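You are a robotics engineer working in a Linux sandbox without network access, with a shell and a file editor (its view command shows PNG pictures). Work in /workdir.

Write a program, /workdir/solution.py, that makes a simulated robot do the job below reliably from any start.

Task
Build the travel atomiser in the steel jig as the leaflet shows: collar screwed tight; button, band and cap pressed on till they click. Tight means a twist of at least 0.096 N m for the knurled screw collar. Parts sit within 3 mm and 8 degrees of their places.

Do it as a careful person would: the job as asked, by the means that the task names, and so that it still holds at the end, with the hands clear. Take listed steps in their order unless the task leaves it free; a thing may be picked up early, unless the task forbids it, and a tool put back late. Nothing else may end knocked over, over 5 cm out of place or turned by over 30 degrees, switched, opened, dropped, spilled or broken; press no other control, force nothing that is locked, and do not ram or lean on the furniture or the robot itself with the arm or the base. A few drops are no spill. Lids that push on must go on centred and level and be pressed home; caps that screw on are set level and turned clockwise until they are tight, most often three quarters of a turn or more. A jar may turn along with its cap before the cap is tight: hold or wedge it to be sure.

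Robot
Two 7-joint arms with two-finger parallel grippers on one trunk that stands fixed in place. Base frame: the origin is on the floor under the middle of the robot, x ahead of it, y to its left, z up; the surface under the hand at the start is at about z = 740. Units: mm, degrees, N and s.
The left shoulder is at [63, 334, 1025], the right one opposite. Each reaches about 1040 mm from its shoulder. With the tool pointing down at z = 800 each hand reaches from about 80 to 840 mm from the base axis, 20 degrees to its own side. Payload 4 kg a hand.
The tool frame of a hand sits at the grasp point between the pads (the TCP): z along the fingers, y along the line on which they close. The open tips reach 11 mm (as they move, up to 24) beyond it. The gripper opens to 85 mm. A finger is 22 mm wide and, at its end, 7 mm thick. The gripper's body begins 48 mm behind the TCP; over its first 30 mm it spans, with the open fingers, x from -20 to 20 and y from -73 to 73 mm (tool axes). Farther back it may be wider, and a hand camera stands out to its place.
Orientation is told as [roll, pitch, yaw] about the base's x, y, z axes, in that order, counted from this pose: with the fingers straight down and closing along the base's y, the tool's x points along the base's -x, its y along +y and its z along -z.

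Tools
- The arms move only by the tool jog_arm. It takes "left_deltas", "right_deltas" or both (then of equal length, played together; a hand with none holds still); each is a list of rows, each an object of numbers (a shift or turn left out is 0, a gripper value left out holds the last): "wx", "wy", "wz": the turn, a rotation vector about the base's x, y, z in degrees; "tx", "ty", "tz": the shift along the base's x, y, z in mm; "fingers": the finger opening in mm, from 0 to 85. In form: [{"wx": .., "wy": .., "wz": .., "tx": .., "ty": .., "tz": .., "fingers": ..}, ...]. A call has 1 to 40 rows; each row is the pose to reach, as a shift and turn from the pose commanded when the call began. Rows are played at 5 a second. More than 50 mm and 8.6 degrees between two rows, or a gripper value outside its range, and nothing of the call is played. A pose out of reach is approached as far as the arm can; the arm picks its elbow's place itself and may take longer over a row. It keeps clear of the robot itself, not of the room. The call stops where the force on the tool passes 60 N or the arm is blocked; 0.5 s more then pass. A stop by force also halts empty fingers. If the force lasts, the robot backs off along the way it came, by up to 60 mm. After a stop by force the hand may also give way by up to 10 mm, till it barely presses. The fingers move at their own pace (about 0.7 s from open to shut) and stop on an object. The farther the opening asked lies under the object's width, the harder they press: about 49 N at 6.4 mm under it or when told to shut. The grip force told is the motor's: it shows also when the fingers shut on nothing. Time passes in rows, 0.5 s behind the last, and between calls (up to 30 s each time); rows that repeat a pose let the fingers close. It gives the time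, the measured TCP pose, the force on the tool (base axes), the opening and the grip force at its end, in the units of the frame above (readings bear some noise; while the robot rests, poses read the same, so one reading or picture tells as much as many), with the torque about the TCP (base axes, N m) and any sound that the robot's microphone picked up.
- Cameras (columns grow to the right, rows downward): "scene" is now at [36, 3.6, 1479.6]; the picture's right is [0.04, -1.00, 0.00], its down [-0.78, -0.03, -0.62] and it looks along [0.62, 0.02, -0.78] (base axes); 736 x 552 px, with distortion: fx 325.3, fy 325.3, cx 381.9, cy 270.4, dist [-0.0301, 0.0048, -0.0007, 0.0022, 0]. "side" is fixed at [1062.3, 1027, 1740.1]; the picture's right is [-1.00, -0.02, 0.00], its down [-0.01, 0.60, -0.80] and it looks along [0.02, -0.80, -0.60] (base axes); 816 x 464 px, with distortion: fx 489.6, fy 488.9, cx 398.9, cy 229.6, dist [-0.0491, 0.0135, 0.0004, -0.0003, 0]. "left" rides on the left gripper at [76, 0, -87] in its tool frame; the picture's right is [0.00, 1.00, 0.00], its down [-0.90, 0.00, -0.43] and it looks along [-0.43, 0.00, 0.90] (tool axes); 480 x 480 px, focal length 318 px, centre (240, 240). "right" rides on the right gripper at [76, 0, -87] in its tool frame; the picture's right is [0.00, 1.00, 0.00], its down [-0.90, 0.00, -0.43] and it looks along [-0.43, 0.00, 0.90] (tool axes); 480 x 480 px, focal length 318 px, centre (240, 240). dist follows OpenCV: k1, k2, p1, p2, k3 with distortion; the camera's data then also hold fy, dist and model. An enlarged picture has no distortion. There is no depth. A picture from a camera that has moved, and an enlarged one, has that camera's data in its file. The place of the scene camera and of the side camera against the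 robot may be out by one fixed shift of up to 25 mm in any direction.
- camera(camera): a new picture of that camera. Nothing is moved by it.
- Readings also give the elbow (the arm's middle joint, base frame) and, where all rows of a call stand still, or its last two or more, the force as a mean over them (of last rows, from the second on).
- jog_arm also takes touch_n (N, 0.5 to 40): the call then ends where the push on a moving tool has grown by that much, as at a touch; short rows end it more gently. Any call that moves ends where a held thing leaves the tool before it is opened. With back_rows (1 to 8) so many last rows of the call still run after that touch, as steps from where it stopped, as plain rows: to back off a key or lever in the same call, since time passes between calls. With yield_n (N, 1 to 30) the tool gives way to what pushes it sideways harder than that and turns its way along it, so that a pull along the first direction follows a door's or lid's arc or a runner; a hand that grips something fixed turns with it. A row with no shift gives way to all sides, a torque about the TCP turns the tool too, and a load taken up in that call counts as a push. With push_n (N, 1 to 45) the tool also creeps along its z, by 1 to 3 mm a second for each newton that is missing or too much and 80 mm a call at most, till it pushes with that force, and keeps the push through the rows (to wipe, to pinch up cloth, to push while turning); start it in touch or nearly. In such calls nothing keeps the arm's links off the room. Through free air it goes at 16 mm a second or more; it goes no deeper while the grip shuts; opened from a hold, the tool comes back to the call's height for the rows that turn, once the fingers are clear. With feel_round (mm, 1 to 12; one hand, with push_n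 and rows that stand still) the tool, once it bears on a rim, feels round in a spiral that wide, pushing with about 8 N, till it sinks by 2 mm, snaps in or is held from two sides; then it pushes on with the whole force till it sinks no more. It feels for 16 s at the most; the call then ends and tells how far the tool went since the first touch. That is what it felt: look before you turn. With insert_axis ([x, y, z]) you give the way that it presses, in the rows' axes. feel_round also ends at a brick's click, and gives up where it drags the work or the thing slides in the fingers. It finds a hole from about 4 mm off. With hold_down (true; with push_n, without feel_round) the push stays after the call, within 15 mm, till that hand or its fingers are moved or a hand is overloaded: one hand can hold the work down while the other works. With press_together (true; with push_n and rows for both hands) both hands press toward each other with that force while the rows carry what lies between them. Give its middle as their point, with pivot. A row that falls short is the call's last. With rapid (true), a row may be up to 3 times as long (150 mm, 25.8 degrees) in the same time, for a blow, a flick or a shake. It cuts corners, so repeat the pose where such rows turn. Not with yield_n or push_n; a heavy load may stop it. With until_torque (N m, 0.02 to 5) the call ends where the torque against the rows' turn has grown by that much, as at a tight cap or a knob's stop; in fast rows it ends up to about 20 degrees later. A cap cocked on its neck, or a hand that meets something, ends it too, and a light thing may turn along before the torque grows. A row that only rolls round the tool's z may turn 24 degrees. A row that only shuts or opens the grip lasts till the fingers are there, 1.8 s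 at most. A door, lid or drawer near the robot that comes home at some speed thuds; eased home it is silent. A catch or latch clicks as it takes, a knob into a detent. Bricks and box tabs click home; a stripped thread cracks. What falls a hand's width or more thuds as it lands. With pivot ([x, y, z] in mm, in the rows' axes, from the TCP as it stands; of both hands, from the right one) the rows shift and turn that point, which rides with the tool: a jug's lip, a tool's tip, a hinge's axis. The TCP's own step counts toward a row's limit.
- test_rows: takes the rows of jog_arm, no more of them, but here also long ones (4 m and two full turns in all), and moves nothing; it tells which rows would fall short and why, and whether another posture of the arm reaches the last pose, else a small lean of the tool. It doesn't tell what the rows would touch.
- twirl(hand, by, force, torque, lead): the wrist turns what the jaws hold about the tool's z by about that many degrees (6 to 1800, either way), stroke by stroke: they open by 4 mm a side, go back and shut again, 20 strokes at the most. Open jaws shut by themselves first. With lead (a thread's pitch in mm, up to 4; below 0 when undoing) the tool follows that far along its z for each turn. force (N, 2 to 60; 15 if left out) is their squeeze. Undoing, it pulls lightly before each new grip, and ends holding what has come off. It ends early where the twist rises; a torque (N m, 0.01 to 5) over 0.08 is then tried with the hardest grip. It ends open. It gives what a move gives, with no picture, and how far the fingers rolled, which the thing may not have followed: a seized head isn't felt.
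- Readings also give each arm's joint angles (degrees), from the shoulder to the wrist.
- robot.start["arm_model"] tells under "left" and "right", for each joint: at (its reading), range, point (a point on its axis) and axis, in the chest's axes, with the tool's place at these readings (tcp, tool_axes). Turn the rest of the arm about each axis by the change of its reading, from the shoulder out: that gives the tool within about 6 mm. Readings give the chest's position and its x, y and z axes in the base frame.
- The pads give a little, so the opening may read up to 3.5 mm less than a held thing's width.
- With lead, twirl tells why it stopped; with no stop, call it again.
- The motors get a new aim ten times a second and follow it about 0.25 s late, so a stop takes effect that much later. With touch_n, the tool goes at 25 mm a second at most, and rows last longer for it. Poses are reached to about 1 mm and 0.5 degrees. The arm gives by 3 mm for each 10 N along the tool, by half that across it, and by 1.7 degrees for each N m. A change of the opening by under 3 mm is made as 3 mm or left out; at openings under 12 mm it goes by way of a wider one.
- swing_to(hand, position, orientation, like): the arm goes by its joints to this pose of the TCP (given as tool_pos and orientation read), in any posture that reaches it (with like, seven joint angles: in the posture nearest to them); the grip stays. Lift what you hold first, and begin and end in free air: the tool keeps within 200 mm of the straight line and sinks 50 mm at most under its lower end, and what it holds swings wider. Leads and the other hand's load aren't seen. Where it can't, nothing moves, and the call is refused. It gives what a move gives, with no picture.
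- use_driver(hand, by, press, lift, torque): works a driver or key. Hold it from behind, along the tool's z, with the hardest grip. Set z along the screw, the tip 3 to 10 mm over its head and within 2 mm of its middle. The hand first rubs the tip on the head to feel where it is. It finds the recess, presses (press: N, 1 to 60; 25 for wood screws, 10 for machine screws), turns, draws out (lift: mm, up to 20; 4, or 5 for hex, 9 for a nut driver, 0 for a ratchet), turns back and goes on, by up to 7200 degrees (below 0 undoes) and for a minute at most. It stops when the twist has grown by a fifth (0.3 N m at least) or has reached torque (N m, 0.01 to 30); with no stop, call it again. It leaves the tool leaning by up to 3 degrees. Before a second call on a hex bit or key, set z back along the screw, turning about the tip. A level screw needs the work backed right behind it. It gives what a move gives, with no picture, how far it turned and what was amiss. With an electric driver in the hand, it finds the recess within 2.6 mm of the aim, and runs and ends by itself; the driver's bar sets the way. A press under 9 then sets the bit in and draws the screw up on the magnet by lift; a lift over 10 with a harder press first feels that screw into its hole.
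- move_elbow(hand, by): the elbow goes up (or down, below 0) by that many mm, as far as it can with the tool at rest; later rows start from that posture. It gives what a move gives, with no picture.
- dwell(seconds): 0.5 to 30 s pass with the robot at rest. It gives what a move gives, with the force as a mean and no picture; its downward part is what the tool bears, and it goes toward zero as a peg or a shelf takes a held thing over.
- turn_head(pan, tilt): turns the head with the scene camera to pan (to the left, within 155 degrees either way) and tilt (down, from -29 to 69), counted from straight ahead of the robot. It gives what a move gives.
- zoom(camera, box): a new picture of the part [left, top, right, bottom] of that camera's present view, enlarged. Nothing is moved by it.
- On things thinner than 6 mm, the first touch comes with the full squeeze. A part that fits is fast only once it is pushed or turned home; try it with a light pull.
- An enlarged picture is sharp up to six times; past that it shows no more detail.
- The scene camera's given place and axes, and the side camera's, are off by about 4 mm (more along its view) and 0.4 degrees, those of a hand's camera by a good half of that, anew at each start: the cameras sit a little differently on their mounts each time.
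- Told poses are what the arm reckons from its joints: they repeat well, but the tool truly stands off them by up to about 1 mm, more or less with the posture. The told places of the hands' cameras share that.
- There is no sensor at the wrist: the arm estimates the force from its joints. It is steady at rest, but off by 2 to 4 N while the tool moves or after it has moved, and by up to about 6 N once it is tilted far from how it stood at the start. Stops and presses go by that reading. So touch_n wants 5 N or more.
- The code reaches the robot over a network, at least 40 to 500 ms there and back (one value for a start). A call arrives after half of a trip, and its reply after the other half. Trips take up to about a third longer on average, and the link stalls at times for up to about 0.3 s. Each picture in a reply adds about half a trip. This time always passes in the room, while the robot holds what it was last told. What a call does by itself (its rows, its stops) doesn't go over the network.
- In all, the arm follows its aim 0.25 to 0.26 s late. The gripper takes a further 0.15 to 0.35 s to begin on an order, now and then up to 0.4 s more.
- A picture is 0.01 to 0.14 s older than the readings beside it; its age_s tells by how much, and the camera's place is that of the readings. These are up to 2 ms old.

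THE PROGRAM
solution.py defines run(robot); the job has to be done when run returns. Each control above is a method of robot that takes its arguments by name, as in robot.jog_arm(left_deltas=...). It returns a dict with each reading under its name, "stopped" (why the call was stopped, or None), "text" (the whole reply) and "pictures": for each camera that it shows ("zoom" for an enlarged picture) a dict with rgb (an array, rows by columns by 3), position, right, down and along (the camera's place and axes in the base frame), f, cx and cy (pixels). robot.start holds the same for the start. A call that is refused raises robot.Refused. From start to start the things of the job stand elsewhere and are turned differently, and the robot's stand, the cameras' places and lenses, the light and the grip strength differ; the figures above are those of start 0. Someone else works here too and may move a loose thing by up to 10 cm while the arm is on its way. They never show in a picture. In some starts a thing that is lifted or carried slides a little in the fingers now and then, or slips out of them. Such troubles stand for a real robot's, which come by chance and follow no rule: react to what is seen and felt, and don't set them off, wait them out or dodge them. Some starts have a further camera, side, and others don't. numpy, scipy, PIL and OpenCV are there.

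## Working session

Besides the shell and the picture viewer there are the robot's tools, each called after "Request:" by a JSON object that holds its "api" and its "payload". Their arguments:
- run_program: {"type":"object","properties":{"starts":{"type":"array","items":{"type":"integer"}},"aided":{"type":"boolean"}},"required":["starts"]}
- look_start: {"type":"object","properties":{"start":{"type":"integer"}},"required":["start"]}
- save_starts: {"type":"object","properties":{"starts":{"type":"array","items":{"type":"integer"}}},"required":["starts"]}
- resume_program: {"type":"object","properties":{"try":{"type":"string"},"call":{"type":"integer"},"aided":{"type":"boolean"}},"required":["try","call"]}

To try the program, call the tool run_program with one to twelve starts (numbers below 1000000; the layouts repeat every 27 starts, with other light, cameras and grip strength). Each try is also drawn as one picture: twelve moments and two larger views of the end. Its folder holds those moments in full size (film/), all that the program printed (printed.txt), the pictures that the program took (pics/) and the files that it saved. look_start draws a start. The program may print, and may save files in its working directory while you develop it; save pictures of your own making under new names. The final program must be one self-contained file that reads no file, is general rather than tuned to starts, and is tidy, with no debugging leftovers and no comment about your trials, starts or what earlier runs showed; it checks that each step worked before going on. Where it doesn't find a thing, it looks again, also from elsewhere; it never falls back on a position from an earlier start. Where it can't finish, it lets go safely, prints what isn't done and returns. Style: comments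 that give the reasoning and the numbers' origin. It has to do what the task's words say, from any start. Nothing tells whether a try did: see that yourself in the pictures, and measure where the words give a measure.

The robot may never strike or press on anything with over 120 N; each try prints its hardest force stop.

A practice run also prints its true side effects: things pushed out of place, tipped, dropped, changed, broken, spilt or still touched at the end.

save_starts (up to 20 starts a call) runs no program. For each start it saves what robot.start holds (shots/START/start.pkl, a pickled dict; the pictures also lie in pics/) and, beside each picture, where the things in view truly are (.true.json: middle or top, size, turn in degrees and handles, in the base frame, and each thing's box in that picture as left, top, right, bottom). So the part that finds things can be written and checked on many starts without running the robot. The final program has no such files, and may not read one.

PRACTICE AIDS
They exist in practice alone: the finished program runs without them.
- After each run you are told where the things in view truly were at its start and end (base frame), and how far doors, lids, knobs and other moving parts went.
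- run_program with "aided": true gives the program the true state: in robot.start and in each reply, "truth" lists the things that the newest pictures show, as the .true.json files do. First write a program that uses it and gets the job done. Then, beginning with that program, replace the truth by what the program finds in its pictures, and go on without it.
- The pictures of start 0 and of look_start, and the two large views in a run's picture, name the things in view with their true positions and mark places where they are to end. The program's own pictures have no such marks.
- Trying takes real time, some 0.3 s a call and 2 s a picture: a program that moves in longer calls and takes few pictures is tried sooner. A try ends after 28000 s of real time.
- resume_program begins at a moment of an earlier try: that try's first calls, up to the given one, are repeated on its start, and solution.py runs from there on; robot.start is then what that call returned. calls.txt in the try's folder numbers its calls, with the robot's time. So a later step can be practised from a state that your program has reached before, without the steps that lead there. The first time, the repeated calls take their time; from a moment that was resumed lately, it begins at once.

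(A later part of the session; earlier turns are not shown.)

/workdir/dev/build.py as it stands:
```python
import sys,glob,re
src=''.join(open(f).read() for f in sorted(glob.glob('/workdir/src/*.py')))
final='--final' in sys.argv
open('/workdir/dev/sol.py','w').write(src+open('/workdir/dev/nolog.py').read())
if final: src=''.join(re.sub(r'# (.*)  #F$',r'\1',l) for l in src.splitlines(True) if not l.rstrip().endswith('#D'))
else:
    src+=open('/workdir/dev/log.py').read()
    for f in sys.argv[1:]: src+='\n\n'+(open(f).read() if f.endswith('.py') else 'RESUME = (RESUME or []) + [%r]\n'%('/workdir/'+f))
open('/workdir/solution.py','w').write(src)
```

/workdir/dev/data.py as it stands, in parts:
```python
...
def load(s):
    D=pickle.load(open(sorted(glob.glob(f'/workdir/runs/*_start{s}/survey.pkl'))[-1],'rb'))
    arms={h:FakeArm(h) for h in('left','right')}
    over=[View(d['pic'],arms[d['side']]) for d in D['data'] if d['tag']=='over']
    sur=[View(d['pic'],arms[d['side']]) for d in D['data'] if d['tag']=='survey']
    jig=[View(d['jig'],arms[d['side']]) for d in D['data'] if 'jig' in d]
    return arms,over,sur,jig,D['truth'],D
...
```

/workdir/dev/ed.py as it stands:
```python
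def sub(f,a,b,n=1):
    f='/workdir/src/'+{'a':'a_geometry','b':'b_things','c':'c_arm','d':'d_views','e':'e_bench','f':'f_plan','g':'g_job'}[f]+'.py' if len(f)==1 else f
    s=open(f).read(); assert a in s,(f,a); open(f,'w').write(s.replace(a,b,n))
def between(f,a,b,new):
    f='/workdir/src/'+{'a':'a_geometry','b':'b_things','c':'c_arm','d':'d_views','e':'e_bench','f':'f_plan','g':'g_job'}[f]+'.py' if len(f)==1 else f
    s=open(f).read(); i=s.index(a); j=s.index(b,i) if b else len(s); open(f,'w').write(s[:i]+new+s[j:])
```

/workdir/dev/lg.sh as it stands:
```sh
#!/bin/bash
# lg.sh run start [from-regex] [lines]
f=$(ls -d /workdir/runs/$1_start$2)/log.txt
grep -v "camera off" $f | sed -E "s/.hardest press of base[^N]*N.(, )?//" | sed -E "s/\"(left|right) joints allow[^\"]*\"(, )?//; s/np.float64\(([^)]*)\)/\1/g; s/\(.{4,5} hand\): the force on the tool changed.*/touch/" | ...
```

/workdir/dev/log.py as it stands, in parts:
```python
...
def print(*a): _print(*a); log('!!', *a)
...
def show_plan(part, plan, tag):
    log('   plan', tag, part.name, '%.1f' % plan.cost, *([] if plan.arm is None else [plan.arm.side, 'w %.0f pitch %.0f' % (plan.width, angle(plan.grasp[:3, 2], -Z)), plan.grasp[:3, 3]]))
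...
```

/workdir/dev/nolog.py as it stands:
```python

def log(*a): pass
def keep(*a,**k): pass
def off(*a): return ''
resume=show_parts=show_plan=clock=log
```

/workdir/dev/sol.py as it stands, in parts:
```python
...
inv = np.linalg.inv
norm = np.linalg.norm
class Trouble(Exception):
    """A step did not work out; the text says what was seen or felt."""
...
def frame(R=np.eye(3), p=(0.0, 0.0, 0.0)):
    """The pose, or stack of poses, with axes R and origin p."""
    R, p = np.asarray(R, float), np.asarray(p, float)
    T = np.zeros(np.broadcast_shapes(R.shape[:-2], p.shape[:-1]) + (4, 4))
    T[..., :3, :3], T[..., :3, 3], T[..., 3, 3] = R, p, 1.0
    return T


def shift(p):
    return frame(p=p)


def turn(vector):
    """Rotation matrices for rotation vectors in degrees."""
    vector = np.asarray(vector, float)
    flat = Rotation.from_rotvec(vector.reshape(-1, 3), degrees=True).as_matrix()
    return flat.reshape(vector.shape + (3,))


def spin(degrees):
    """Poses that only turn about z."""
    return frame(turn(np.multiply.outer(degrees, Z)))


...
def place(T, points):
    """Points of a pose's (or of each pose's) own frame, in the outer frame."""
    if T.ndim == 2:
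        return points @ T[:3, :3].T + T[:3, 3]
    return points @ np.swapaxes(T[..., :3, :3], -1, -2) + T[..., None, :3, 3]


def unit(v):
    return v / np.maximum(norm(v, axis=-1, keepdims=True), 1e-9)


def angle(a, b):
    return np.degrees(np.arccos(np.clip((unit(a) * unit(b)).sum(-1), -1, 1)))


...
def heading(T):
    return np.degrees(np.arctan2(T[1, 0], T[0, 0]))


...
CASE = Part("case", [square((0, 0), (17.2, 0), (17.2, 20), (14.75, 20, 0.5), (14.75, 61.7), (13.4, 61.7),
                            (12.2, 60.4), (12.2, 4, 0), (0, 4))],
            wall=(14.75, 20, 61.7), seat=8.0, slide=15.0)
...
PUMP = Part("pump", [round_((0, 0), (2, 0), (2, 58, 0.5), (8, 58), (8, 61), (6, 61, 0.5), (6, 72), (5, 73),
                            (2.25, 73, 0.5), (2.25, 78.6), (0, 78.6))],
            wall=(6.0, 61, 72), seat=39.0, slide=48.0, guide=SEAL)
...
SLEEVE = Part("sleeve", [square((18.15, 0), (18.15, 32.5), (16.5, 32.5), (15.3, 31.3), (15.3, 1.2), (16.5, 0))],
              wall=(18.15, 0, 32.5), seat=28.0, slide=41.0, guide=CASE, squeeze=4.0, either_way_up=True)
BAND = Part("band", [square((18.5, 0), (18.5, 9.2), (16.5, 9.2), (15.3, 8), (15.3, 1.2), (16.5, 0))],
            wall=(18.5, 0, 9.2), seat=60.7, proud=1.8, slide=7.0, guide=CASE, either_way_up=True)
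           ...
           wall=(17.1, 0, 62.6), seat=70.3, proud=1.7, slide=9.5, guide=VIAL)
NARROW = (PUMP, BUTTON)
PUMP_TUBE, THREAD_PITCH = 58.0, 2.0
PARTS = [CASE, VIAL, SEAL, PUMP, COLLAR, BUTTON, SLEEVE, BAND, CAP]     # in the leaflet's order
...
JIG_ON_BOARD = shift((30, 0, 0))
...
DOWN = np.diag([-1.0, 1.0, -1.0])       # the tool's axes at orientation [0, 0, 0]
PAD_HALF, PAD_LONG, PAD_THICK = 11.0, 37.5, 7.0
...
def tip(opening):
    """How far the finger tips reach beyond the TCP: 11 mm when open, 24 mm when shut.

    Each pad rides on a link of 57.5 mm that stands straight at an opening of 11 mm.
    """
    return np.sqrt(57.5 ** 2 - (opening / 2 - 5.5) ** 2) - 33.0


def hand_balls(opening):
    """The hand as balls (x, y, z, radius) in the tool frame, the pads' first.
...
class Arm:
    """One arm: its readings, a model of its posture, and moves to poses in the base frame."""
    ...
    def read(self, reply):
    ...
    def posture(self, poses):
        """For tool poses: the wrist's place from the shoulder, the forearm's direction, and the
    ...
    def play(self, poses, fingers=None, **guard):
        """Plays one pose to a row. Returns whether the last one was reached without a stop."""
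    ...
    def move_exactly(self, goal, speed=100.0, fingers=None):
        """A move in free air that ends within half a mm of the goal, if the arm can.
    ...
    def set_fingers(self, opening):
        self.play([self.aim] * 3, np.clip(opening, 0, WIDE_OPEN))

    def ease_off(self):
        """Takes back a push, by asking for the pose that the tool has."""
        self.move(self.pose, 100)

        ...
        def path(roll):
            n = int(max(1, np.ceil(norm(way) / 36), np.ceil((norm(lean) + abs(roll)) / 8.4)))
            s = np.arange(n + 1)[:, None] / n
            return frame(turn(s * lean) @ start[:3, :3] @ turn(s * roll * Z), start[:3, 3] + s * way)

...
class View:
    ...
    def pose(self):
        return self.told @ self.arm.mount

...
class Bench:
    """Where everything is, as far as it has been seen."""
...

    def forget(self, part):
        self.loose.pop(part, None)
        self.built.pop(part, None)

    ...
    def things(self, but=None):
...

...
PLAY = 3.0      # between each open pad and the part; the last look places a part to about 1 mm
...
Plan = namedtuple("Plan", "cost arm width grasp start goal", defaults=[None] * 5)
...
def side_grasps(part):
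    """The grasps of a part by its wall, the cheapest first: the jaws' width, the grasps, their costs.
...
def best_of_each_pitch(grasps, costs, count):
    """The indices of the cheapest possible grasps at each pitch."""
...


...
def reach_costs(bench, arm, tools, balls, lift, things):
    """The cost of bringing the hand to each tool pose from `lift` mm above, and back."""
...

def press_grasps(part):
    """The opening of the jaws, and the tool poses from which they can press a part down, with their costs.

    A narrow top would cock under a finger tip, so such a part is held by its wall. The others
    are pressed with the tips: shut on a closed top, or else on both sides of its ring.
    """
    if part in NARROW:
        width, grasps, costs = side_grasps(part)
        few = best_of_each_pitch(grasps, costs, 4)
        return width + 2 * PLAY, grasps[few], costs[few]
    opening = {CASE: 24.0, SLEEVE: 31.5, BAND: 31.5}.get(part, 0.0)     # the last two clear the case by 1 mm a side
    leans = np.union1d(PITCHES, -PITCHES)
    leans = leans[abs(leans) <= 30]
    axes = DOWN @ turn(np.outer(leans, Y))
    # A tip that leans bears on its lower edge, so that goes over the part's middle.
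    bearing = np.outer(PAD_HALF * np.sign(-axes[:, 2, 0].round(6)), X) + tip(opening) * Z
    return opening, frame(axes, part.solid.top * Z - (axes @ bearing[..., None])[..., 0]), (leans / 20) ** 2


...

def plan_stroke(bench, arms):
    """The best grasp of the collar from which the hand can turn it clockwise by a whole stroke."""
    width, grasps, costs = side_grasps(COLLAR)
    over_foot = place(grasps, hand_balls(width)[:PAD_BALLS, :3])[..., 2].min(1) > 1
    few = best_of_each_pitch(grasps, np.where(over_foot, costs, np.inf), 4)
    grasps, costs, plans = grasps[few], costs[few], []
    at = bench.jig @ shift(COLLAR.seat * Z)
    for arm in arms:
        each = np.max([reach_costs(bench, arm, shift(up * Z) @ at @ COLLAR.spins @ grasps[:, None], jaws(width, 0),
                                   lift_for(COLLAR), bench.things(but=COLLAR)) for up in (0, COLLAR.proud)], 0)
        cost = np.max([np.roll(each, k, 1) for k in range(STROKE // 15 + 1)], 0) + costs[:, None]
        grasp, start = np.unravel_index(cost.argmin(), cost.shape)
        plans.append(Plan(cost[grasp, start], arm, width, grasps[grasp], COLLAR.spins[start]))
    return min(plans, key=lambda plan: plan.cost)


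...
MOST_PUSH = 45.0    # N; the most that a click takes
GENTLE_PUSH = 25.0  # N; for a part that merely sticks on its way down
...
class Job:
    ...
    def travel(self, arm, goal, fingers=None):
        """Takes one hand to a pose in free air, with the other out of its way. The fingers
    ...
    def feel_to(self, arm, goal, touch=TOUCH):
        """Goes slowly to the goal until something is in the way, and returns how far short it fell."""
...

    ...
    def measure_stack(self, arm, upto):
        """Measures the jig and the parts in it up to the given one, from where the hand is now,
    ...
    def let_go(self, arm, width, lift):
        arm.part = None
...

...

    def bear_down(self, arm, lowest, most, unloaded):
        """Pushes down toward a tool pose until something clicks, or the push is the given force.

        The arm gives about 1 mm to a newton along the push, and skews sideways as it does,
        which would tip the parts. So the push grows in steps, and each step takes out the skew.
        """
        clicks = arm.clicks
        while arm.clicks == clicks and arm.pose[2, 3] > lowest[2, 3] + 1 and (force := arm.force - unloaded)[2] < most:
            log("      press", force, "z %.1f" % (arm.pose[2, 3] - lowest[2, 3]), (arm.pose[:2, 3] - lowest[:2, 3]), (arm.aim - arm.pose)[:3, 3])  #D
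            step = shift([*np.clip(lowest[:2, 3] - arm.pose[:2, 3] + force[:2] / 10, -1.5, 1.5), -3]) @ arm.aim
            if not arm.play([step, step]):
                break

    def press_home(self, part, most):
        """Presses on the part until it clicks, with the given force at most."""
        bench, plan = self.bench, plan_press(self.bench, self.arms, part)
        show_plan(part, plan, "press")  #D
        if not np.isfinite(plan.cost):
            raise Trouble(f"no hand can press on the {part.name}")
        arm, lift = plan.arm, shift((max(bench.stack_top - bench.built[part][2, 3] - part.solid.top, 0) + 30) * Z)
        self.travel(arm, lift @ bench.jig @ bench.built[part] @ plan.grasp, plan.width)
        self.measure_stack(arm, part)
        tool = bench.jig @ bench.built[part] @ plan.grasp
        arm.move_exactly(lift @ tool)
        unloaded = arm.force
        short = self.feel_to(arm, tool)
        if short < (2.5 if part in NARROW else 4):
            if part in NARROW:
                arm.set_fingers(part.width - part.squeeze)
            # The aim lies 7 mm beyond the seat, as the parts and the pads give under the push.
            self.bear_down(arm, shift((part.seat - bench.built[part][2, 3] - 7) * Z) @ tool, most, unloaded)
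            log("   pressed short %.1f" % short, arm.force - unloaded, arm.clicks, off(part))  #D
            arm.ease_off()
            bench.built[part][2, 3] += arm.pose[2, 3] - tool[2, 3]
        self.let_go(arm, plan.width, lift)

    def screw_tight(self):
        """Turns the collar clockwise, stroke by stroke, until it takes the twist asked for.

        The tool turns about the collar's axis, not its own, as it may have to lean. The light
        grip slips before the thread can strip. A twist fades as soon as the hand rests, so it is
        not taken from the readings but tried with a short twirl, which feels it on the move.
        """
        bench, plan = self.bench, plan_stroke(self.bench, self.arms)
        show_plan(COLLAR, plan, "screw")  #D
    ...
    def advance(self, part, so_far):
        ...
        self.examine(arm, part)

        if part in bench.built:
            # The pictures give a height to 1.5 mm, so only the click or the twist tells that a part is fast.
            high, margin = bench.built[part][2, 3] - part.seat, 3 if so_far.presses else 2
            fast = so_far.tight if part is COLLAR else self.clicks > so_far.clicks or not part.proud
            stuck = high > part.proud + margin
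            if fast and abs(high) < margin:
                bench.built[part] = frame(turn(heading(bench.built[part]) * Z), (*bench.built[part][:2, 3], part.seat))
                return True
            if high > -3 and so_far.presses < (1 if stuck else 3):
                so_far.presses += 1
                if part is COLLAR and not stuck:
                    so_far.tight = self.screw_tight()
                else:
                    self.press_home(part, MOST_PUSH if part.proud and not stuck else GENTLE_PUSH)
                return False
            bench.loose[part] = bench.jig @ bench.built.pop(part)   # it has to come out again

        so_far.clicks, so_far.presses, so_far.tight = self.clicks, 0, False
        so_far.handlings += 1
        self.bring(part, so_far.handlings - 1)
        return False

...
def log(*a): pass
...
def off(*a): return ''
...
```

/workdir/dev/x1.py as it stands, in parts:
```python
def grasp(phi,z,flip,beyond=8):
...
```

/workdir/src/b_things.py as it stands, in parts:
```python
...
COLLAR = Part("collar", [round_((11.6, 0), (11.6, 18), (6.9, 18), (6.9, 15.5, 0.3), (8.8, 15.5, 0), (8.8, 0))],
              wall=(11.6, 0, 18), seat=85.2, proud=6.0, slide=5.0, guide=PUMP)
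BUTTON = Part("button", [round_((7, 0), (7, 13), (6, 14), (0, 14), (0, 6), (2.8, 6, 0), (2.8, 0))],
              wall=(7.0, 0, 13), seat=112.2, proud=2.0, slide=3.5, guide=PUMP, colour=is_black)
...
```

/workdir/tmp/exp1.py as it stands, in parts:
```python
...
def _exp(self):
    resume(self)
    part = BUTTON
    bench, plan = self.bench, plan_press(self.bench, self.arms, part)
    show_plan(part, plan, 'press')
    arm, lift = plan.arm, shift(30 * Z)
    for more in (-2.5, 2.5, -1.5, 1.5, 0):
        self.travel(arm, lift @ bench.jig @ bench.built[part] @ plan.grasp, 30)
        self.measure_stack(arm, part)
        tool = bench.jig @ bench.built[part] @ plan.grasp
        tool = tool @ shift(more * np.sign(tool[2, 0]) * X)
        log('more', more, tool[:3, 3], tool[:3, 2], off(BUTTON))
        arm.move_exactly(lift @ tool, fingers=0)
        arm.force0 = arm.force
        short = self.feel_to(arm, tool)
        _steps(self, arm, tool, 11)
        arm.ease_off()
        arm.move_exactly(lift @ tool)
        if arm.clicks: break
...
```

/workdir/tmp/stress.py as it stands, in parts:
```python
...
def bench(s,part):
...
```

```bash
cd /workdir; python - <<'EOF'
import json,glob,collections,numpy as np
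c=collections.defaultdict(list)
for d in sorted(glob.glob('shots/*'),key=lambda d:int(d.split('/')[1])):
    for f in glob.glob(d+'/**/*.true.json',recursive=True):
        t=json.load(open(f)); t=t if isinstance(t,list) else t.get('things',t)
        j=[x for x in t if 'jig' in x['name']]
        if j: c[tuple(j[0]['centre'][:2])].append(int(d.split('/')[1])); break
for k,v in sorted(c.items()): print(k,v,'reach %.0f'%np.linalg.norm([k[0]-60,330-abs(k[1]),187]))
EOF
for s in 0 1 2 3 8; do echo "-- $s"; dev/lg.sh 035 $s "plan press button" 24 | grep "plan press\|press \[\|pressed" | sed '/pressed/q' | awk '/plan/{print} /press \[/{gsub(/[][]/," "); printf "%s@%s ", $4,$6} /pressed/{print}'; done;  dev/lg.sh 035 11 "plan press button" 200 | grep "plan press\|press \[\|pressed" | awk '/plan/{print} /press \[/{gsub(/[][]/," "); printf "%s@%s ", $4,$6} /pressed/{print}' | head -8
```

```text
(615.0, 10.0) [8, 18, 24] reach 667
(685.0, -110.0) [3, 23] reach 688
(685.0, -60.0) [20, 26] reach 706
(685.0, -10.0) [1, 2, 5, 10, 13, 22, 25, 28, 29] reach 727
(685.0, 40.0) [4, 7, 16, 21] reach 714
(685.0, 90.0) [0, 27] reach 695
(735.0, -60.0) [12] reach 751
(735.0, 90.0) [11] reach 740
-- 0
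 plan press button 0.1 left w 20 pitch 8 [ 0. 2.6 23.7]
0.@9.4 4.4@8.8 7.2@8.8 9.7@8.7 13.@8.5 15.9@8.5 19.4@8.3 23.@8.1  pressed short 0.1 [-0.1 -0.6 21.9] 1 TRUE [685.0, 91.0] [863.0, 878.0] tilt 1 yaw 36.0
-- 1
 plan press button 0.1 right w 20 pitch 8 [-2.2 -1.3 23.7]
1.6@8.4 4.6@8.2 7.8@8.1 10.5@8.0 13.7@7.8 15.6@7.5  pressed short -0.4 [-0.8 0.4 18.2] 1 TRUE [685.0, -9.0] [863.0, 878.0] tilt 3 yaw -150.0
-- 2
 plan press button 0.1 right w 20 pitch 8 [-2.2 -1.3 23.7]
-1.2@9.2 1.6@8.1 5.9@7.9 9.@7.8 11.9@7.7 15.@7.5 18.2@7.3  pressed short -0.3 [-0.2 0.6 19.6] 1 TRUE [685.0, -10.0] [864.0, 878.0] tilt 1 yaw -111.0
-- 3
 plan press button 0.1 right w 20 pitch 8 [-1.8 1.8 23.7]
0.8@7.6 4.4@7.5 6.3@7.4 9.3@7.4 12.9@7.3 17.4@7.1 20.5@6.9  pressed short -1.1 [ 0.7 0.3 22.2] 1 TRUE [687.0, -109.0] [863.0, 878.0] tilt 1 yaw 39.0
-- 8
 plan press button 0.0 left w 20 pitch 8 [ 2.6 0. 23.7]
0.1@9.3 3.4@8.8 7.4@8.6 10.2@8.4 15.3@8.4 16.8@8.1  pressed short -0.5 [ 0. -1.1 20.3] 1 TRUE [617.0, 9.0] [863.0, 878.0] tilt 1 yaw 1.0
 plan press button 0.1 left w 20 pitch 12 [-3.2 3.2 22. ]
-1.@9.2 2.2@9.1 4.8@8.9 9.1@8.7 12.3@8.5 13.6@8.4 16.3@8.2 16.5@4.3 19.2@4.2 20.7@3.1 22.7@2.1 25.1@1.9 28.6@1.8 32.1@1.7 35.8@1.6  pressed short -0.3 [-2. 0.9 2.7] 0 TRUE [737.0, 90.0] [865.0, 880.0] tilt 0 yaw 3.0
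 plan press button 0.1 left w 20 pitch 12 [-3.2 3.2 22. ]
0.5@8.7 3.@8.6 6.@8.4 8.2@8.3 12.1@8.2 14.9@8.0 17.3@7.6 19.2@5.7 16.9@2.3 20.@2.1 23.4@2.0 26.6@1.9 30.1@1.8 33.7@1.7 36.2@1.6  pressed short -0.3 [-4.1 -0.5 4.3] 0 TRUE [737.0, 89.0] [865.0, 880.0] tilt 1 yaw 3.0
 plan press button 0.1 left w 20 pitch 12 [-3.2 3.2 22. ]
1.7@8.6 4.7@8.5 7.9@8.5 10.6@8.3 13.1@8.2 16.@8.0 18.1@7.2 20.4@7.2 17.6@2.1 22.1@2.1 23.9@2.0 26.8@1.8 30.@1.7 32.8@1.7 35.9@1.6  pressed short -0.2 [-1.7 0.1 3.6] 0 TRUE [738.0, 89.0] [865.0, 880.0] tilt 1 yaw 4.0
 plan press button 0.1 left w 20 pitch 12 [-3.2 3.2 22. ]
0.2@8.3 3.2@8.2 5.4@8.1 6.8@8.0 10.9@7.9 14.@7.6 15.7@6.9 16.4@5.8 18.@2.4 20.9@2.3 24.6@2.2 27.5@2.0 28.5@1.9 31.9@1.8 35.6@1.7  pressed short -0.9 [-1.6 0.7 3.6] 0 TRUE [737.0, 90.0] [865.0, 880.0] tilt 1 yaw -43.0
```

```bash
cd /workdir; python - <<'EOF'
s=open('tmp/exp1.py').read()
i=s.index('    for more in'); j=s.index('        arm.move_exactly(lift @ tool, fingers=0)')
s=s[:i]+'''    lift = shift(15 * Z)
    for lean in (7, 5.5, 4, 2.5):
        self.travel(arm, shift(15 * Z) @ lift @ bench.jig @ bench.built[part] @ plan.grasp, 30)
        self.measure_stack(arm, part)
        tool = bench.jig @ bench.built[part] @ plan.grasp
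        top = place(bench.jig @ bench.built[part], 14 * Z)
        ax = turn((angle(tool[:3, 2], -Z) - lean) * unit(np.cross(tool[:3, 2], -Z))) @ tool[:3, :3]
        tool = frame(ax, top - ax @ (4 * np.sign(-ax[2, 0]) * X + tip(0) * Z) + 0.5 * Z)
        log('lean', lean, tool[:3, 3], tool[:3, 2], norm(arm.posture(lift @ tool)[0]), off(BUTTON))
'''+s[j:]
open('tmp/exp1.py','w').write(s)
EOF
python dev/build.py tmp/exp1.py runs/035_start11/state_418.pkl
```

```text
(no output)
```

Request:
{"api": "resume_program", "payload": {"try": "035_start11", "call": 418, "aided": true}}

```text
start 11: the program ran to its end; ended at 857 s after 39 calls; force stops 0; side effects: none; picture: runs/037_start11/film.png
truly, at the start (base frame, mm): square atomiser case middle [555.0, -89.0, 756.0], turned -133.0 degrees; square refill vial middle [657.0, 88.0, 792.0], turned 0.0 degrees; neck seal middle [765.0, -10.0, 764.0], turned 90.0 degrees; atomiser pump middle [660.0, 260.0, 795.0], turned 90.0 degrees; leather case sleeve middle [630.0, -112.0, 768.0], turned 95.0 degrees; knurled screw collar middle [604.0, 342.0, 749.0], turned 113.0 degrees; spray button middle [644.0, 319.0, 747.0], turned 75.0 degrees; copper trim band middle [737.0, -146.0, 752.0], turned -149.0 degrees; tall atomiser cap middle [597.0, 51.0, 769.0], turned 180.0 degrees; atomiser leaflet middle [426.0, 61.0, 873.0], turned 89.0 degrees; atomiser parts board middle [705.0, 90.0, 777.0], turned 90.0 degrees; steel atomiser jig middle [735.0, 90.0, 764.0], turned 90.0 degrees
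truly, at the end (base frame, mm): square atomiser case middle [736.0, 90.0, 791.0], turned 180.0 degrees; square refill vial middle [737.0, 89.0, 804.0], turned 90.0 degrees; atomiser pump middle [737.0, 89.0, 830.0], turned -17.0 degrees; leather case sleeve middle [630.0, -112.0, 768.0], turned 95.0 degrees; knurled screw collar middle [737.0, 89.0, 846.0], turned -19.0 degrees; spray button middle [737.0, 89.0, 871.0], turned 4.0 degrees; copper trim band middle [737.0, -147.0, 751.0], turned -150.0 degrees; tall atomiser cap middle [597.0, 51.0, 769.0], turned 180.0 degrees; steel atomiser jig middle [735.0, 90.0, 764.0], turned 90.0 degrees; atomiser parts board middle [705.0, 90.0, 777.0], turned 90.0 degrees; atomiser leaflet middle [426.0, 61.0, 873.0], turned 89.0 degrees
Not done: button, sleeve, band, cap.
```

```bash
cd /workdir; dev/lg.sh 037 11 | grep -v "^ \(case\|vial\|neck\|pump\|collar\|jig\|button\) "
```

```text
 plan press button 0.4 left w 0 pitch 12 [ 5.5 -1.5 40. ]
lean 7 [737.2 90.4 904. ] [ 0.1 -0. -1. ] 709.9949005280404 TRUE [735.0, 90.0] [865.0, 880.0] tilt 1 yaw 6.0
step [] F [-1.2 1.5 6.3] tip [-0.2 -0.4 -0.2] TRUE [736.0, 90.0] [865.0, 880.0] tilt 4 yaw 6.0 tilt 1 y
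step [] F [-3. 0.2 11.8] tip [ 0.4 -0.3 -1.2] TRUE [736.0, 90.0] [864.0, 880.0] tilt 7 yaw 6.0 tilt 1 y
step [] F [-0.4 1. 16.1] tip [-0. -0.4 -1.7] TRUE [736.0, 90.0] [863.0, 880.0] tilt 7 yaw 6.0 tilt 0 y
step [] F [-2.8 1.1 22.1] tip [ 0.6 -0.1 -2.3] TRUE [737.0, 90.0] [863.0, 879.0] tilt 8 yaw 6.0 tilt 0 y
step [] F [-2.3 0.1 27.3] tip [ 0.4 0. -2.4] TRUE [736.0, 90.0] [863.0, 879.0] tilt 8 yaw 6.0 tilt 0 y
lean 5.5 [737.7 89.7 903.9] [ 0.1 -0. -1. ] 718.6382332715542 TRUE [737.0, 89.0] [865.0, 879.0] tilt 0 yaw 4.0
step [] F [-1.4 1.1 7.7] tip [ 0.1 -0.3 -0.4] TRUE [737.0, 89.0] [865.0, 879.0] tilt 1 yaw 4.0 tilt 0 y
step [] F [-1.2 -0.1 12.7] tip [ 0.1 0.3 -1.2] TRUE [738.0, 90.0] [864.0, 880.0] tilt 5 yaw 4.0 tilt 1 y
step [] F [-2.3 1. 17.4] tip [ 0.7 -0.4 -1.6] TRUE [738.0, 89.0] [864.0, 879.0] tilt 5 yaw 4.0 tilt 1 y
step [] F [-2.4 1. 23.1] tip [ 0.4 0.4 -2.8] TRUE [737.0, 90.0] [863.0, 878.0] tilt 1 yaw 4.0 tilt 1 y
 > 455 jog_arm ['heard: snap']
step ['heard: snap'] F [-1.6 1.6 25.4] tip [ 0. -0.6 -3. ] TRUE [737.0, 89.0] [863.0, 878.0] tilt 3 yaw 4.0 tilt 1 y
!! Not done: button, sleeve, band, cap.
end call 457 t 857 real 78 cpu 1
```

```bash
cd /workdir; cat > tmp/e.py <<'EOF'
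import sys; sys.path.insert(0,'/workdir/dev')
from ed import *
between('f','def press_grasps(','def plan_stroke(','''def tip_presses(part):
    """The jaws' opening, tool poses and costs for pressing on a part's top with the finger tips:
    shut on a closed top, or else on both sides of its ring.

    A short part cocks until it lies flat under the tips, and jams beyond 6 degrees. So the tool
    leans as little as the arm's reach allows; where it must lean more, the tips' lower edge goes
    over the part's middle.
    """
    opening = {CASE: 24.0, SLEEVE: 31.5, BAND: 31.5}.get(part, 0.0)     # the last two clear the case by 1 mm a side
    leans = np.array([0, 2, 4, 5, 8, 12, 16, 22, 30])
    leans = np.union1d(leans, -leans)
    axes = DOWN @ turn(np.outer(leans, Y))
    bearing = np.outer(np.where(abs(leans) > 5, PAD_HALF, 4) * np.sign(-axes[:, 2, 0].round(6)), X) + tip(opening) * Z
    return opening, frame(axes, part.solid.top * Z - (axes @ bearing[..., None])[..., 0]), abs(leans) / 4


def press_lift(bench, part, by_wall):
    """How far over its pressing pose the hand has its tips 12 mm clear of what is built."""
    return bench.stack_top + 12 - bench.built[part][2, 3] - (part.wall[0] if by_wall else part.solid.top)


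def plan_press(bench, arms, part, by_wall):
    """The best way to press a part down, with the finger tips or holding it by its wall."""
    opening, grasps, costs = tip_presses(part)
    if by_wall:
        width, grasps, costs = side_grasps(part)
        few = best_of_each_pitch(grasps, costs, 4)
        opening, grasps, costs = width + 2 * PLAY, grasps[few], costs[few]
    grasps = spin(np.arange(0, 360, 90 if part.solid.square and opening else 15))[:, None] @ grasps
    tools = bench.jig @ shift((bench.built[part][2, 3] + (-2 if by_wall else 2)) * Z) @ grasps
    plans = []
    for arm in arms:
        cost = costs + reach_costs(bench, arm, tools, hand_balls(opening), press_lift(bench, part, by_wall), bench.things(but=part))
        best = np.unravel_index(cost.argmin(), cost.shape)
        plans.append(Plan(cost[best], arm, opening, grasps[best]))
    return min(plans, key=lambda plan: plan.cost)


''')
sub('b','NARROW = (PUMP, BUTTON)\n','')
between('g','    def bear_down(','    def screw_tight(','''    def bear_down(self, arm, lowest, most, unloaded):
        """Pushes down toward a tool pose until something clicks, or the push is the given force.

        The arm gives about 1 mm to a newton along the push, and skews sideways as it does,
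        which would tip the parts. So the push grows in steps, and each step takes out the skew.
        """
        clicks, tips = arm.clicks, tip(arm.width) * Z
        while arm.clicks == clicks and arm.pose[2, 3] > lowest[2, 3] + 1 and (force := arm.force - unloaded)[2] < most:
            skew = place(lowest, tips) - place(arm.pose, tips)
            log("      press", force, "z %.1f" % (arm.pose[2, 3] - lowest[2, 3]), skew[:2], (arm.aim - arm.pose)[:3, 3])  #D
            step = shift([*np.clip(skew[:2] + force[:2] / 10, -1.5, 1.5), -3]) @ arm.aim
            if not arm.play([step, step]):
                break

    def press_home(self, part, most, by_wall):
        """Presses a part down until it clicks, with the given force at most."""
        bench, plan = self.bench, plan_press(self.bench, self.arms, part, by_wall)
        show_plan(part, plan, "press")  #D
        if not np.isfinite(plan.cost):
            raise Trouble(f"no hand can press on the {part.name}")
        arm, lift = plan.arm, shift(press_lift(bench, part, by_wall) * Z)
        self.travel(arm, lift @ bench.jig @ bench.built[part] @ plan.grasp, max(plan.width, 30))    # open, to see past
        self.measure_stack(arm, part)
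        tool = bench.jig @ shift(bench.built[part][:3, 3]) @ spin(heading(bench.built[part]) * part.solid.square) @ plan.grasp
        arm.set_fingers(plan.width)
        arm.move_exactly(lift @ tool)
        unloaded = arm.force
        short = self.feel_to(arm, tool)
        if short < (2.5 if by_wall else 4):
            if by_wall:
                arm.set_fingers(0)
            # The aim lies 5 mm beyond the seat, as the parts and the pads give under the push.
            self.bear_down(arm, shift((part.seat - bench.built[part][2, 3] - 5) * Z) @ tool, most, unloaded)
            log("   pressed short %.1f" % short, arm.force - unloaded, arm.clicks, off(part))  #D
            arm.ease_off()
        self.let_go(arm, plan.width, lift)

''')
sub('g','''                else:
                    self.press_home(part, MOST_PUSH if part.proud and not stuck else GENTLE_PUSH)
''','''                else:
                    # The pump's stem is too thin for a finger tip. A button that has cocked under one
                    # stays straight between the pads, but they hold only about 20 N.
                    by_wall = part is PUMP or (part is BUTTON and so_far.presses == 2)
                    self.press_home(part, MOST_PUSH if part.proud and not stuck else GENTLE_PUSH, by_wall)
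''')
sub('g','''        self.travel(arm, lift @ bench.jig @ bench.built[part] @ plan.grasp, max(plan.width, 30))    # open, to see past
        self.measure_stack(arm, part)
        tool = bench.jig @ shift(bench.built[part][:3, 3]) @ spin(heading(bench.built[part]) * part.solid.square) @ plan.grasp
''','''        self.travel(arm, lift @ bench.upright(part) @ plan.grasp, max(plan.width, 30))      # open, to see past them
        self.measure_stack(arm, part)
        tool = bench.upright(part) @ plan.grasp
''')
sub('e','''    def forget(self, part):''','''    def upright(self, part):
        """The pose of a part in the jig, without the tilt that its play allows."""
        return self.jig @ shift(self.built[part][:3, 3]) @ spin(heading(self.built[part]) * part.solid.square)

    def forget(self, part):''')
sub('g','''bench.built[part] = frame(turn(heading(bench.built[part]) * Z), (*bench.built[part][:2, 3], part.seat))''','''bench.built[part] = shift(-high * Z) @ inv(bench.jig) @ bench.upright(part)''')
EOF
python tmp/e.py; python dev/build.py; cat > tmp/t5.py <<'EOF'
import pickle,sys,time,glob; sys.path.insert(0,'/workdir/dev')
from sol import *
np.set_printoptions(precision=1,suppress=True,linewidth=200)
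s=pickle.load(open('/workdir/shots/0/start.pkl','rb'))
class R: start=s
arms=[Arm(R,k) for k in('left','right')]
for x,y,h in [(615,10,180),(685,-110,0),(685,-10,0),(685,40,0),(735,-60,0),(735,90,0),(735,0,0),(785,0,0)]:
    board=shift((x,y,752))@spin(h)@inv(JIG_ON_BOARD); b=Bench(board,board@shift((-190,0,-12)))
    out=[]
    for p in PARTS:
        b.built[p]=shift((p.seat+p.proud)*Z)
        for w in ([False,True] if p is BUTTON else [p is PUMP]):
            t=time.time(); pl=plan_press(b,arms,p,w); out.append('%s %.1f p%.0f'%(p.name[:3],pl.cost,angle(pl.grasp[:3,2],-Z)))
        b.built[p]=shift(p.seat*Z)
    print(x,y,' | '.join(out),'%.1f'%(time.time()-t))
EOF
python tmp/t5.py
```

```text
615 10 cas 0.0 p0 | via 0.0 p0 | nec 0.0 p0 | pum 0.4 p0 | col inf p30 | but 0.0 p0 | but 0.1 p8 | sle 0.5 p0 | ban 0.3 p0 | cap 0.0 p0 0.1
685 -110 cas 0.0 p0 | via 0.0 p0 | nec 0.0 p0 | pum 0.4 p0 | col inf p30 | but 0.0 p0 | but 0.1 p8 | sle 0.5 p0 | ban 0.3 p0 | cap 0.0 p0 0.1
685 -10 cas 0.8 p0 | via 1.1 p0 | nec 1.2 p0 | pum 0.5 p8 | col inf p30 | but 1.5 p4 | but 0.1 p8 | sle 2.2 p4 | ban 1.9 p4 | cap 1.6 p5 0.1
685 40 cas 0.2 p0 | via 0.4 p0 | nec 0.4 p0 | pum 0.4 p4 | col inf p30 | but 0.9 p0 | but 0.1 p8 | sle 1.4 p0 | ban 1.1 p0 | cap 1.0 p0 0.1
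735 -60 cas 2.1 p5 | via 2.3 p5 | nec 2.4 p5 | pum 0.5 p12 | col inf p30 | but 3.0 p8 | but 0.1 p12 | sle 3.7 p12 | ban 3.4 p12 | cap 3.1 p12 0.0
735 90 cas 1.6 p4 | via 1.7 p5 | nec 1.8 p5 | pum 0.5 p8 | col inf p30 | but 2.3 p5 | but 0.1 p12 | sle 2.9 p5 | ban 2.6 p5 | cap 2.4 p5 0.0
735 0 cas 3.6 p12 | via 3.5 p12 | nec 3.6 p12 | pum 0.5 p16 | col inf p30 | but 4.0 p12 | but 0.1 p16 | sle 4.8 p16 | ban 4.5 p16 | cap 4.1 p16 0.0
785 0 cas 5.7 p22 | via 5.6 p22 | nec 5.6 p22 | pum 0.9 p30 | col inf p30 | but 5.8 p22 | but 0.5 p22 | sle 6.8 p22 | ban 6.6 p22 | cap 5.9 p22 0.0
```

```bash
cd /workdir; cat > tmp/e.py <<'EOF'
import sys; sys.path.insert(0,'/workdir/dev')
from ed import *
sub('f','''    bearing = np.outer(np.where(abs(leans) > 5, PAD_HALF, 4) * np.sign(-axes[:, 2, 0].round(6)), X) + tip(opening) * Z
    return opening, frame(axes, part.solid.top * Z - (axes @ bearing[..., None])[..., 0]), abs(leans) / 4
''','''    on_edge = abs(leans) > 5
    bearing = np.outer(np.where(on_edge, PAD_HALF, 4) * np.sign(-axes[:, 2, 0].round(6)), X) + tip(opening) * Z
    return opening, frame(axes, part.solid.top * Z - (axes @ bearing[..., None])[..., 0]), abs(leans) / 4 + on_edge
''')
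sub('g','''                    # The pump's stem is too thin for a finger tip. A button that has cocked under one
                    # stays straight between the pads, but they hold only about 20 N.
                    by_wall = part is PUMP or (part is BUTTON and so_far.presses == 2)
''','''                    # The pump's thin stem keeps the finger tips off its top and the collar's. A button
                    # that cocks under them stays straight between the pads, which hold only about 20 N.
                    by_wall = part in (PUMP, COLLAR) or (part is BUTTON and so_far.presses == 2)
''')
EOF
python tmp/e.py; sed -i 's/\[p is PUMP\]/[p in (PUMP,COLLAR)]/' tmp/t5.py; python dev/build.py; python tmp/t5.py | tail -5; dev/lg.sh 035 2 "== cap" 14; dev/lg.sh 035 8 "== sleeve" 30 | grep -v "^ \(case\|vial\|neck\|pump\|collar\|jig\|button\) "; for s in 0 1 2 3 8 11; do dev/lg.sh 035 $s "== pump" 60 | sed '/== collar/q' | grep "in short\|press\|!!" | cut -c1-110; done
```

```text
685 40 cas 0.2 p0 | via 0.4 p0 | nec 0.4 p0 | pum 0.4 p4 | col 0.0 p4 | but 0.9 p0 | but 0.1 p8 | sle 1.4 p0 | ban 1.1 p0 | cap 1.0 p0 0.1
735 -60 cas 2.1 p5 | via 2.3 p5 | nec 2.4 p5 | pum 0.5 p12 | col 0.2 p16 | but 4.0 p8 | but 0.1 p12 | sle 4.7 p12 | ban 4.4 p12 | cap 4.1 p12 0.0
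735 90 cas 1.6 p4 | via 1.7 p5 | nec 1.8 p5 | pum 0.5 p8 | col 0.1 p8 | but 2.3 p5 | but 0.1 p12 | sle 2.9 p5 | ban 2.6 p5 | cap 2.4 p5 0.0
735 0 cas 4.6 p12 | via 4.5 p12 | nec 4.6 p12 | pum 0.5 p16 | col 0.2 p22 | but 5.0 p12 | but 0.1 p16 | sle 5.8 p16 | ban 5.5 p16 | cap 5.1 p16 0.0
785 0 cas 6.7 p22 | via 6.6 p22 | nec 6.6 p22 | pum 0.9 p30 | col 0.4 p22 | but 6.8 p22 | but 0.5 p22 | sle 7.8 p22 | ban 7.6 p22 | cap 6.9 p22 0.0
== cap 0 call 505 t 852 real 863 cpu 105
 examine 0.97 of [97. 77.] moved [ 0.2 0. -0.4] tilt 90.6 ERR [0.3 0.9 0. ] tilt 90
 plan jig cap 1.1 right w 34 pitch 50 [-17.2 0. 37.5]
 elbow sunk 51
 hover 1.00 214 [-0.2 -0.4 -0.2]
 grip short -0.1 w 34.0 [ 1.4 0.2 -0.5]
 jig 0.98 123 [ 1.2 -0.4 -0.1] -0.0
 case 0.91 163 [-0. 0.2 0. ] -1.2
 vial 0.77 152 [-0. 0.2 0. ] -0.1
 held 0.88 235 [ 4.1 0.8 -1.5] [ 0.5 16.6 1.4] w 34.0 ERR [-5.1 0.5 -1.9] tilt 2
!! At the cap: the cap has shifted too far in the fingers.
== cap 1 call 529 t 897 real 899 cpu 108
 held 0.82 238 [-0.1 -0. 0.2] [ 0. -0.7 -0. ] w 34.0 ERR [3. 0.1 4.4] tilt 76
 > 536 jog_arm ["stopped in row 14 touch
== sleeve 0 call 430 t 776 real 911 cpu 150
 examine 0.87 of [87.] moved [-0.4 0.4 1.5] tilt 0.3 ERR [-0.4 0.9 0.7] tilt 0
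 plan jig sleeve 0.9 left w 36 pitch 30 [-10. 0. 35.]
 hover 0.95 329 [-0.5 -0.8 -0.5]
 grip short -0.1 w 36.0 [-0.6 3.7 2.1]
 held 0.88 246 [ 0.7 -0.1 2.2] [ 0.3 4. -0.1] w 36.0 ERR [-0.2 -0.1 -1.2] tilt 5
 > 455 jog_arm ["stopped in row 23 touch
 in short 4.0 (0, 0, 0) [0.3 2.7 4.3] w 36.0 TRUE [615.0, 10.0] [780.0, 815.0] tilt 3 yaw -90.0
== sleeve 0 call 457 t 829 real 960 cpu 155
 examine 0.83 of [83.] moved [0.7 2.5 2.1] tilt 1.1 ERR [-0. 1.1 1.4] tilt 0 IN [-0.4 -2.4 2.1] -0.6
 plan press sleeve 0.4 left w 32 pitch 0 [ 0. 0. 56.1]
 sleeve 0.74 287 [-0.8 -0.8 2.1] -0.5
 press [-0.2 -1.4 1.6] z 9.6 [ 0.1 -0.2] [-0.1 0.2 -0.5]
 press [-1.2 -1.2 4.6] z 8.3 [ 0.7 -0.5] [-0.8 0.6 -2.2]
 press [-0.4 -1.8 7.5] z 8.1 [ 0.6 -0.2] [-1.5 0.6 -5. ]
 press [ 0.7 -1.2 11.7] z 7.9 [0.3 0. ] [-1.8 0.5 -7.8]
 press [ 0.2 -0.1 14.5] z 7.8 [ 0.5 -0.3] [ -2.3 0.6 -10.7]
 press [-0.5 0.1 17.8] z 7.9 [ 0.4 -0.4] [ -2.6 1. -13.8]
 press [-1.6 0.6 21.7] z 7.8 [ 0.7 -0.7] [ -3.4 1.7 -16.7]
 pressed short 0.5 [-1.9 0.1 26.1] 1 TRUE [616.0, 10.0] [780.0, 813.0] tilt 0 yaw -90.0
== sleeve 0 call 482 t 866 real 997 cpu 156
 in short 0.4 (0, 0, 0) [-1.2 -0.3 3.4] w 12.0 TRUE [685.0, 90.0] [791.0, 870.0] tilt 0 yaw -164.0
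 in short -0.2 (0, 0, 0) [ 0.1 -2.6 2.7] w 12.0 TRUE [685.0, -10.0] [791.0, 870.0] tilt 0 yaw 165.0
 in short -1.1 (0, 0, 0) [-0.4 0.8 1.8] w 12.0 TRUE [686.0, -10.0] [791.0, 870.0] tilt 0 yaw 136.0
 in short 49.3 (0, 0, 0) [1.9 0.2 0.4] w 12.1 TRUE [685.0, -109.0] [840.0, 919.0] tilt 0 yaw 67.0
 press [0.6 0. 1.9] z 49.3 [ 0.2 -0.4] [0. 0. 0.]
 press [ 1.9 -0.4 6.1] z 48.5 [-0.6 -0.6] [ 0.6 0.6 -2.2]
 press [ 0.9 -1.3 8.6] z 48.6 [0.1 0.1] [ 0.7 0.4 -5.3]
 press [-0.3 0.1 9.9] z 46.9 [0.9 0. ] [-0.1 0.2 -6.6]
 press [1.6 0.2 9.8] z 43.6 [-0.1 0.2] [-0.1 -0. -6.3]
 press [-0.2 0.8 8.4] z 40.4 [-0.3 0. ] [ 0.4 -0.1 -6.1]
 press [0.1 0.6 8.6] z 37.6 [0.3 0. ] [ 0. -0. -6.3]
 press [-0.4 0.3 8. ] z 33.8 [-0.1 -0.2] [ 0.1 0.2 -5.5]
 press [ 0.2 -0.4 8.5] z 32.1 [-0.1 0.2] [ 0.2 -0. -6.8]
 press [-0.2 -2.3 7.5] z 28.3 [0. 0.] [ 0.2 -0.1 -6. ]
 press [ 0.1 -1.2 7.2] z 26.2 [-0.3 0.1] [ 0.4 -0.5 -6.9]
 press [ 0.4 -1.5 9.7] z 23.0 [ 0.4 -0.3] [ 0. -0.3 -6.7]
 press [ 1. -0.3 9.9] z 19.6 [ 0.3 -0.3] [-0.3 -0.2 -6.3]
 press [0. 0. 9.4] z 16.5 [ 0.1 -0.5] [-0.3 0.2 -6.2]
 press [ 0.5 -0.8 10.2] z 12.9 [0.4 0.1] [-0.7 0. -5.6]
 press [ 0.3 -0.4 9.1] z 10.1 [-0.8 0. ] [ 0.1 -0.1 -5.8]
 press [ 0.6 -0.4 9.9] z 7.5 [ 0.1 -0.2] [ 0. 0. -6.2]
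 press [ 0.7 -0.2 9.9] z 4.3 [0.5 0.2] [-0.4 -0.3 -6. ]
 press [ 0.9 -1.3 10. ] z 1.8 [0.2 0.2] [-0.6 -0.5 -6.5]
!! At the pump: the pump slipped out of the fingers.
 in short 51.6 (0, 0, 0) [-2. 1.3 0.7] w 12.0 TRUE [616.0, 9.0] [842.0, 921.0] tilt 1 yaw -111.0
 press [0. 2.2 0.4] z 51.6 [ 1.9 -0.2] [0. 0. 0.]
 press [1.2 0.5 3.5] z 51.5 [ 0.7 -0.3] [-0.3 0.5 -2.9]
 press [ 1.1 -0.6 7.7] z 51.3 [0.6 0.8] [-0.8 -0.2 -5.7]
 press [ 1.1 0.9 11.7] z 51.2 [0.1 0.5] [-0.9 -0.7 -8.6]
 press [ 0.9 0.6 11.6] z 48.4 [0.1 0.1] [-0.9 -0.7 -8.8]
 press [ 1.7 0.2 13.1] z 45.4 [-0.3 -0. ] [-0.6 -0.6 -8.8]
 press [ 2.1 -0.8 14. ] z 42.8 [0.4 0.2] [-0.8 -0.8 -9.2]
 press [ 2.1 -0.5 13.9] z 40.3 [1. 0.4] [-1.7 -1.2 -9.7]
 press [ 2.9 1. 14.4] z 37.5 [-0.4 -0.5] [-1.1 -0.8 -9.9]
 press [ 2.1 1.7 16.5] z 34.1 [ 0.5 -0. ] [-1.4 -0.6 -9.5]
 press [ 1.7 0.6 15.6] z 31.3 [0.1 0.2] [-1.3 -0.7 -9.7]
 press [ 2.2 1.1 13.6] z 27.9 [-0.1 0.4] [-1.1 -1. -9.3]
 press [ 1.5 1.4 14.1] z 25.1 [-0.1 0.1] [-0.8 -0.9 -9.5]
 press [ 1.1 1.7 12.6] z 22.9 [0.4 0.2] [ -1.1 -1. -10.3]
 press [ 1.6 1.7 12.5] z 19.6 [0.1 0.7] [ -1.2 -1.5 -10. ]
 press [ 1.7 2.6 12.4] z 16.1 [0.3 0.2] [-1.3 -1.5 -9.5]
 press [ 2. 1.6 13.6] z 13.7 [0.2 0.4] [ -1.4 -1.6 -10.1]
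 press [ 1.7 1.9 15.6] z 10.5 [-0.2 -0.1] [-1.1 -1.3 -9.9]
 press [ 0.6 1.1 13.5] z 6.9 [ 0.1 -0.1] [-1. -1. -9.3]
 press [-0.2 0.4 14.4] z 4.0 [0.2 0.5] [-1.2 -1.4 -9.4]
 press [-0.1 1.1 13.1] z 1.3 [-0.1 0.1] [-1.2 -1.4 -9.7]
 in short 40.0 (0, 0, 0) [-0.1 1.6 0.9] w 11.6 TRUE [734.0, 90.0] [830.0, 910.0] tilt 2 yaw -19.0
 press [ 0.7 1.3 -0.1] z 40.0 [ 0.4 -0.3] [0. 0. 0.]
 press [-0.3 -0.2 3.1] z 39.9 [-0.1 -0. ] [ 0.2 0.1 -2.9]
 press [-1.2 -0.7 5.4] z 39.7 [ 0.6 -0.3] [-0.4 0.4 -5.7]
 press [-0.7 -0.8 7.4] z 39.0 [ 0.6 -0. ] [-1.1 0.3 -8. ]
 press [ 1.6 -0.3 9.9] z 36.1 [-0.1 -0.3] [-1. 0.6 -8.1]
 press [ 1.3 -0.5 9.5] z 33.3 [-0.2 -0.2] [-0.6 0.7 -8.3]
 press [0.2 0.2 8.8] z 30.5 [ 0.1 -0.4] [-0.5 1.1 -8.5]
 press [ 0.3 -0.8 8.4] z 27.5 [0.4 0.3] [-0.9 0.8 -8.5]
 press [-1.9 -0.9 9.3] z 25.0 [ 0.6 -0. ] [-1.4 0.7 -9. ]
 press [-0.4 0.2 9.4] z 21.5 [-0.2 0.3] [-1.3 0.3 -8.5]
 press [ 0.9 -1.3 8.5] z 18.7 [0.1 0.2] [-1.4 0.2 -8.7]
 press [ 0.6 -0.7 8.7] z 16.0 [-0.2 -0.1] [-1.1 0.1 -9. ]
 press [-0.7 -1.3 10.7] z 12.6 [ 0.6 -0.3] [-1.6 0.4 -8.6]
 press [ 1.7 -0.9 9.3] z 9.0 [-0.3 -0. ] [-1.3 0.2 -8. ]
 press [ 0.5 -0.5 9.2] z 6.7 [ 0.3 -0.1] [-1.4 0.2 -8.7]
 press [ 0.2 -0.8 9.4] z 4.2 [-0. -0.3] [-1.3 0.5 -9.2]
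```

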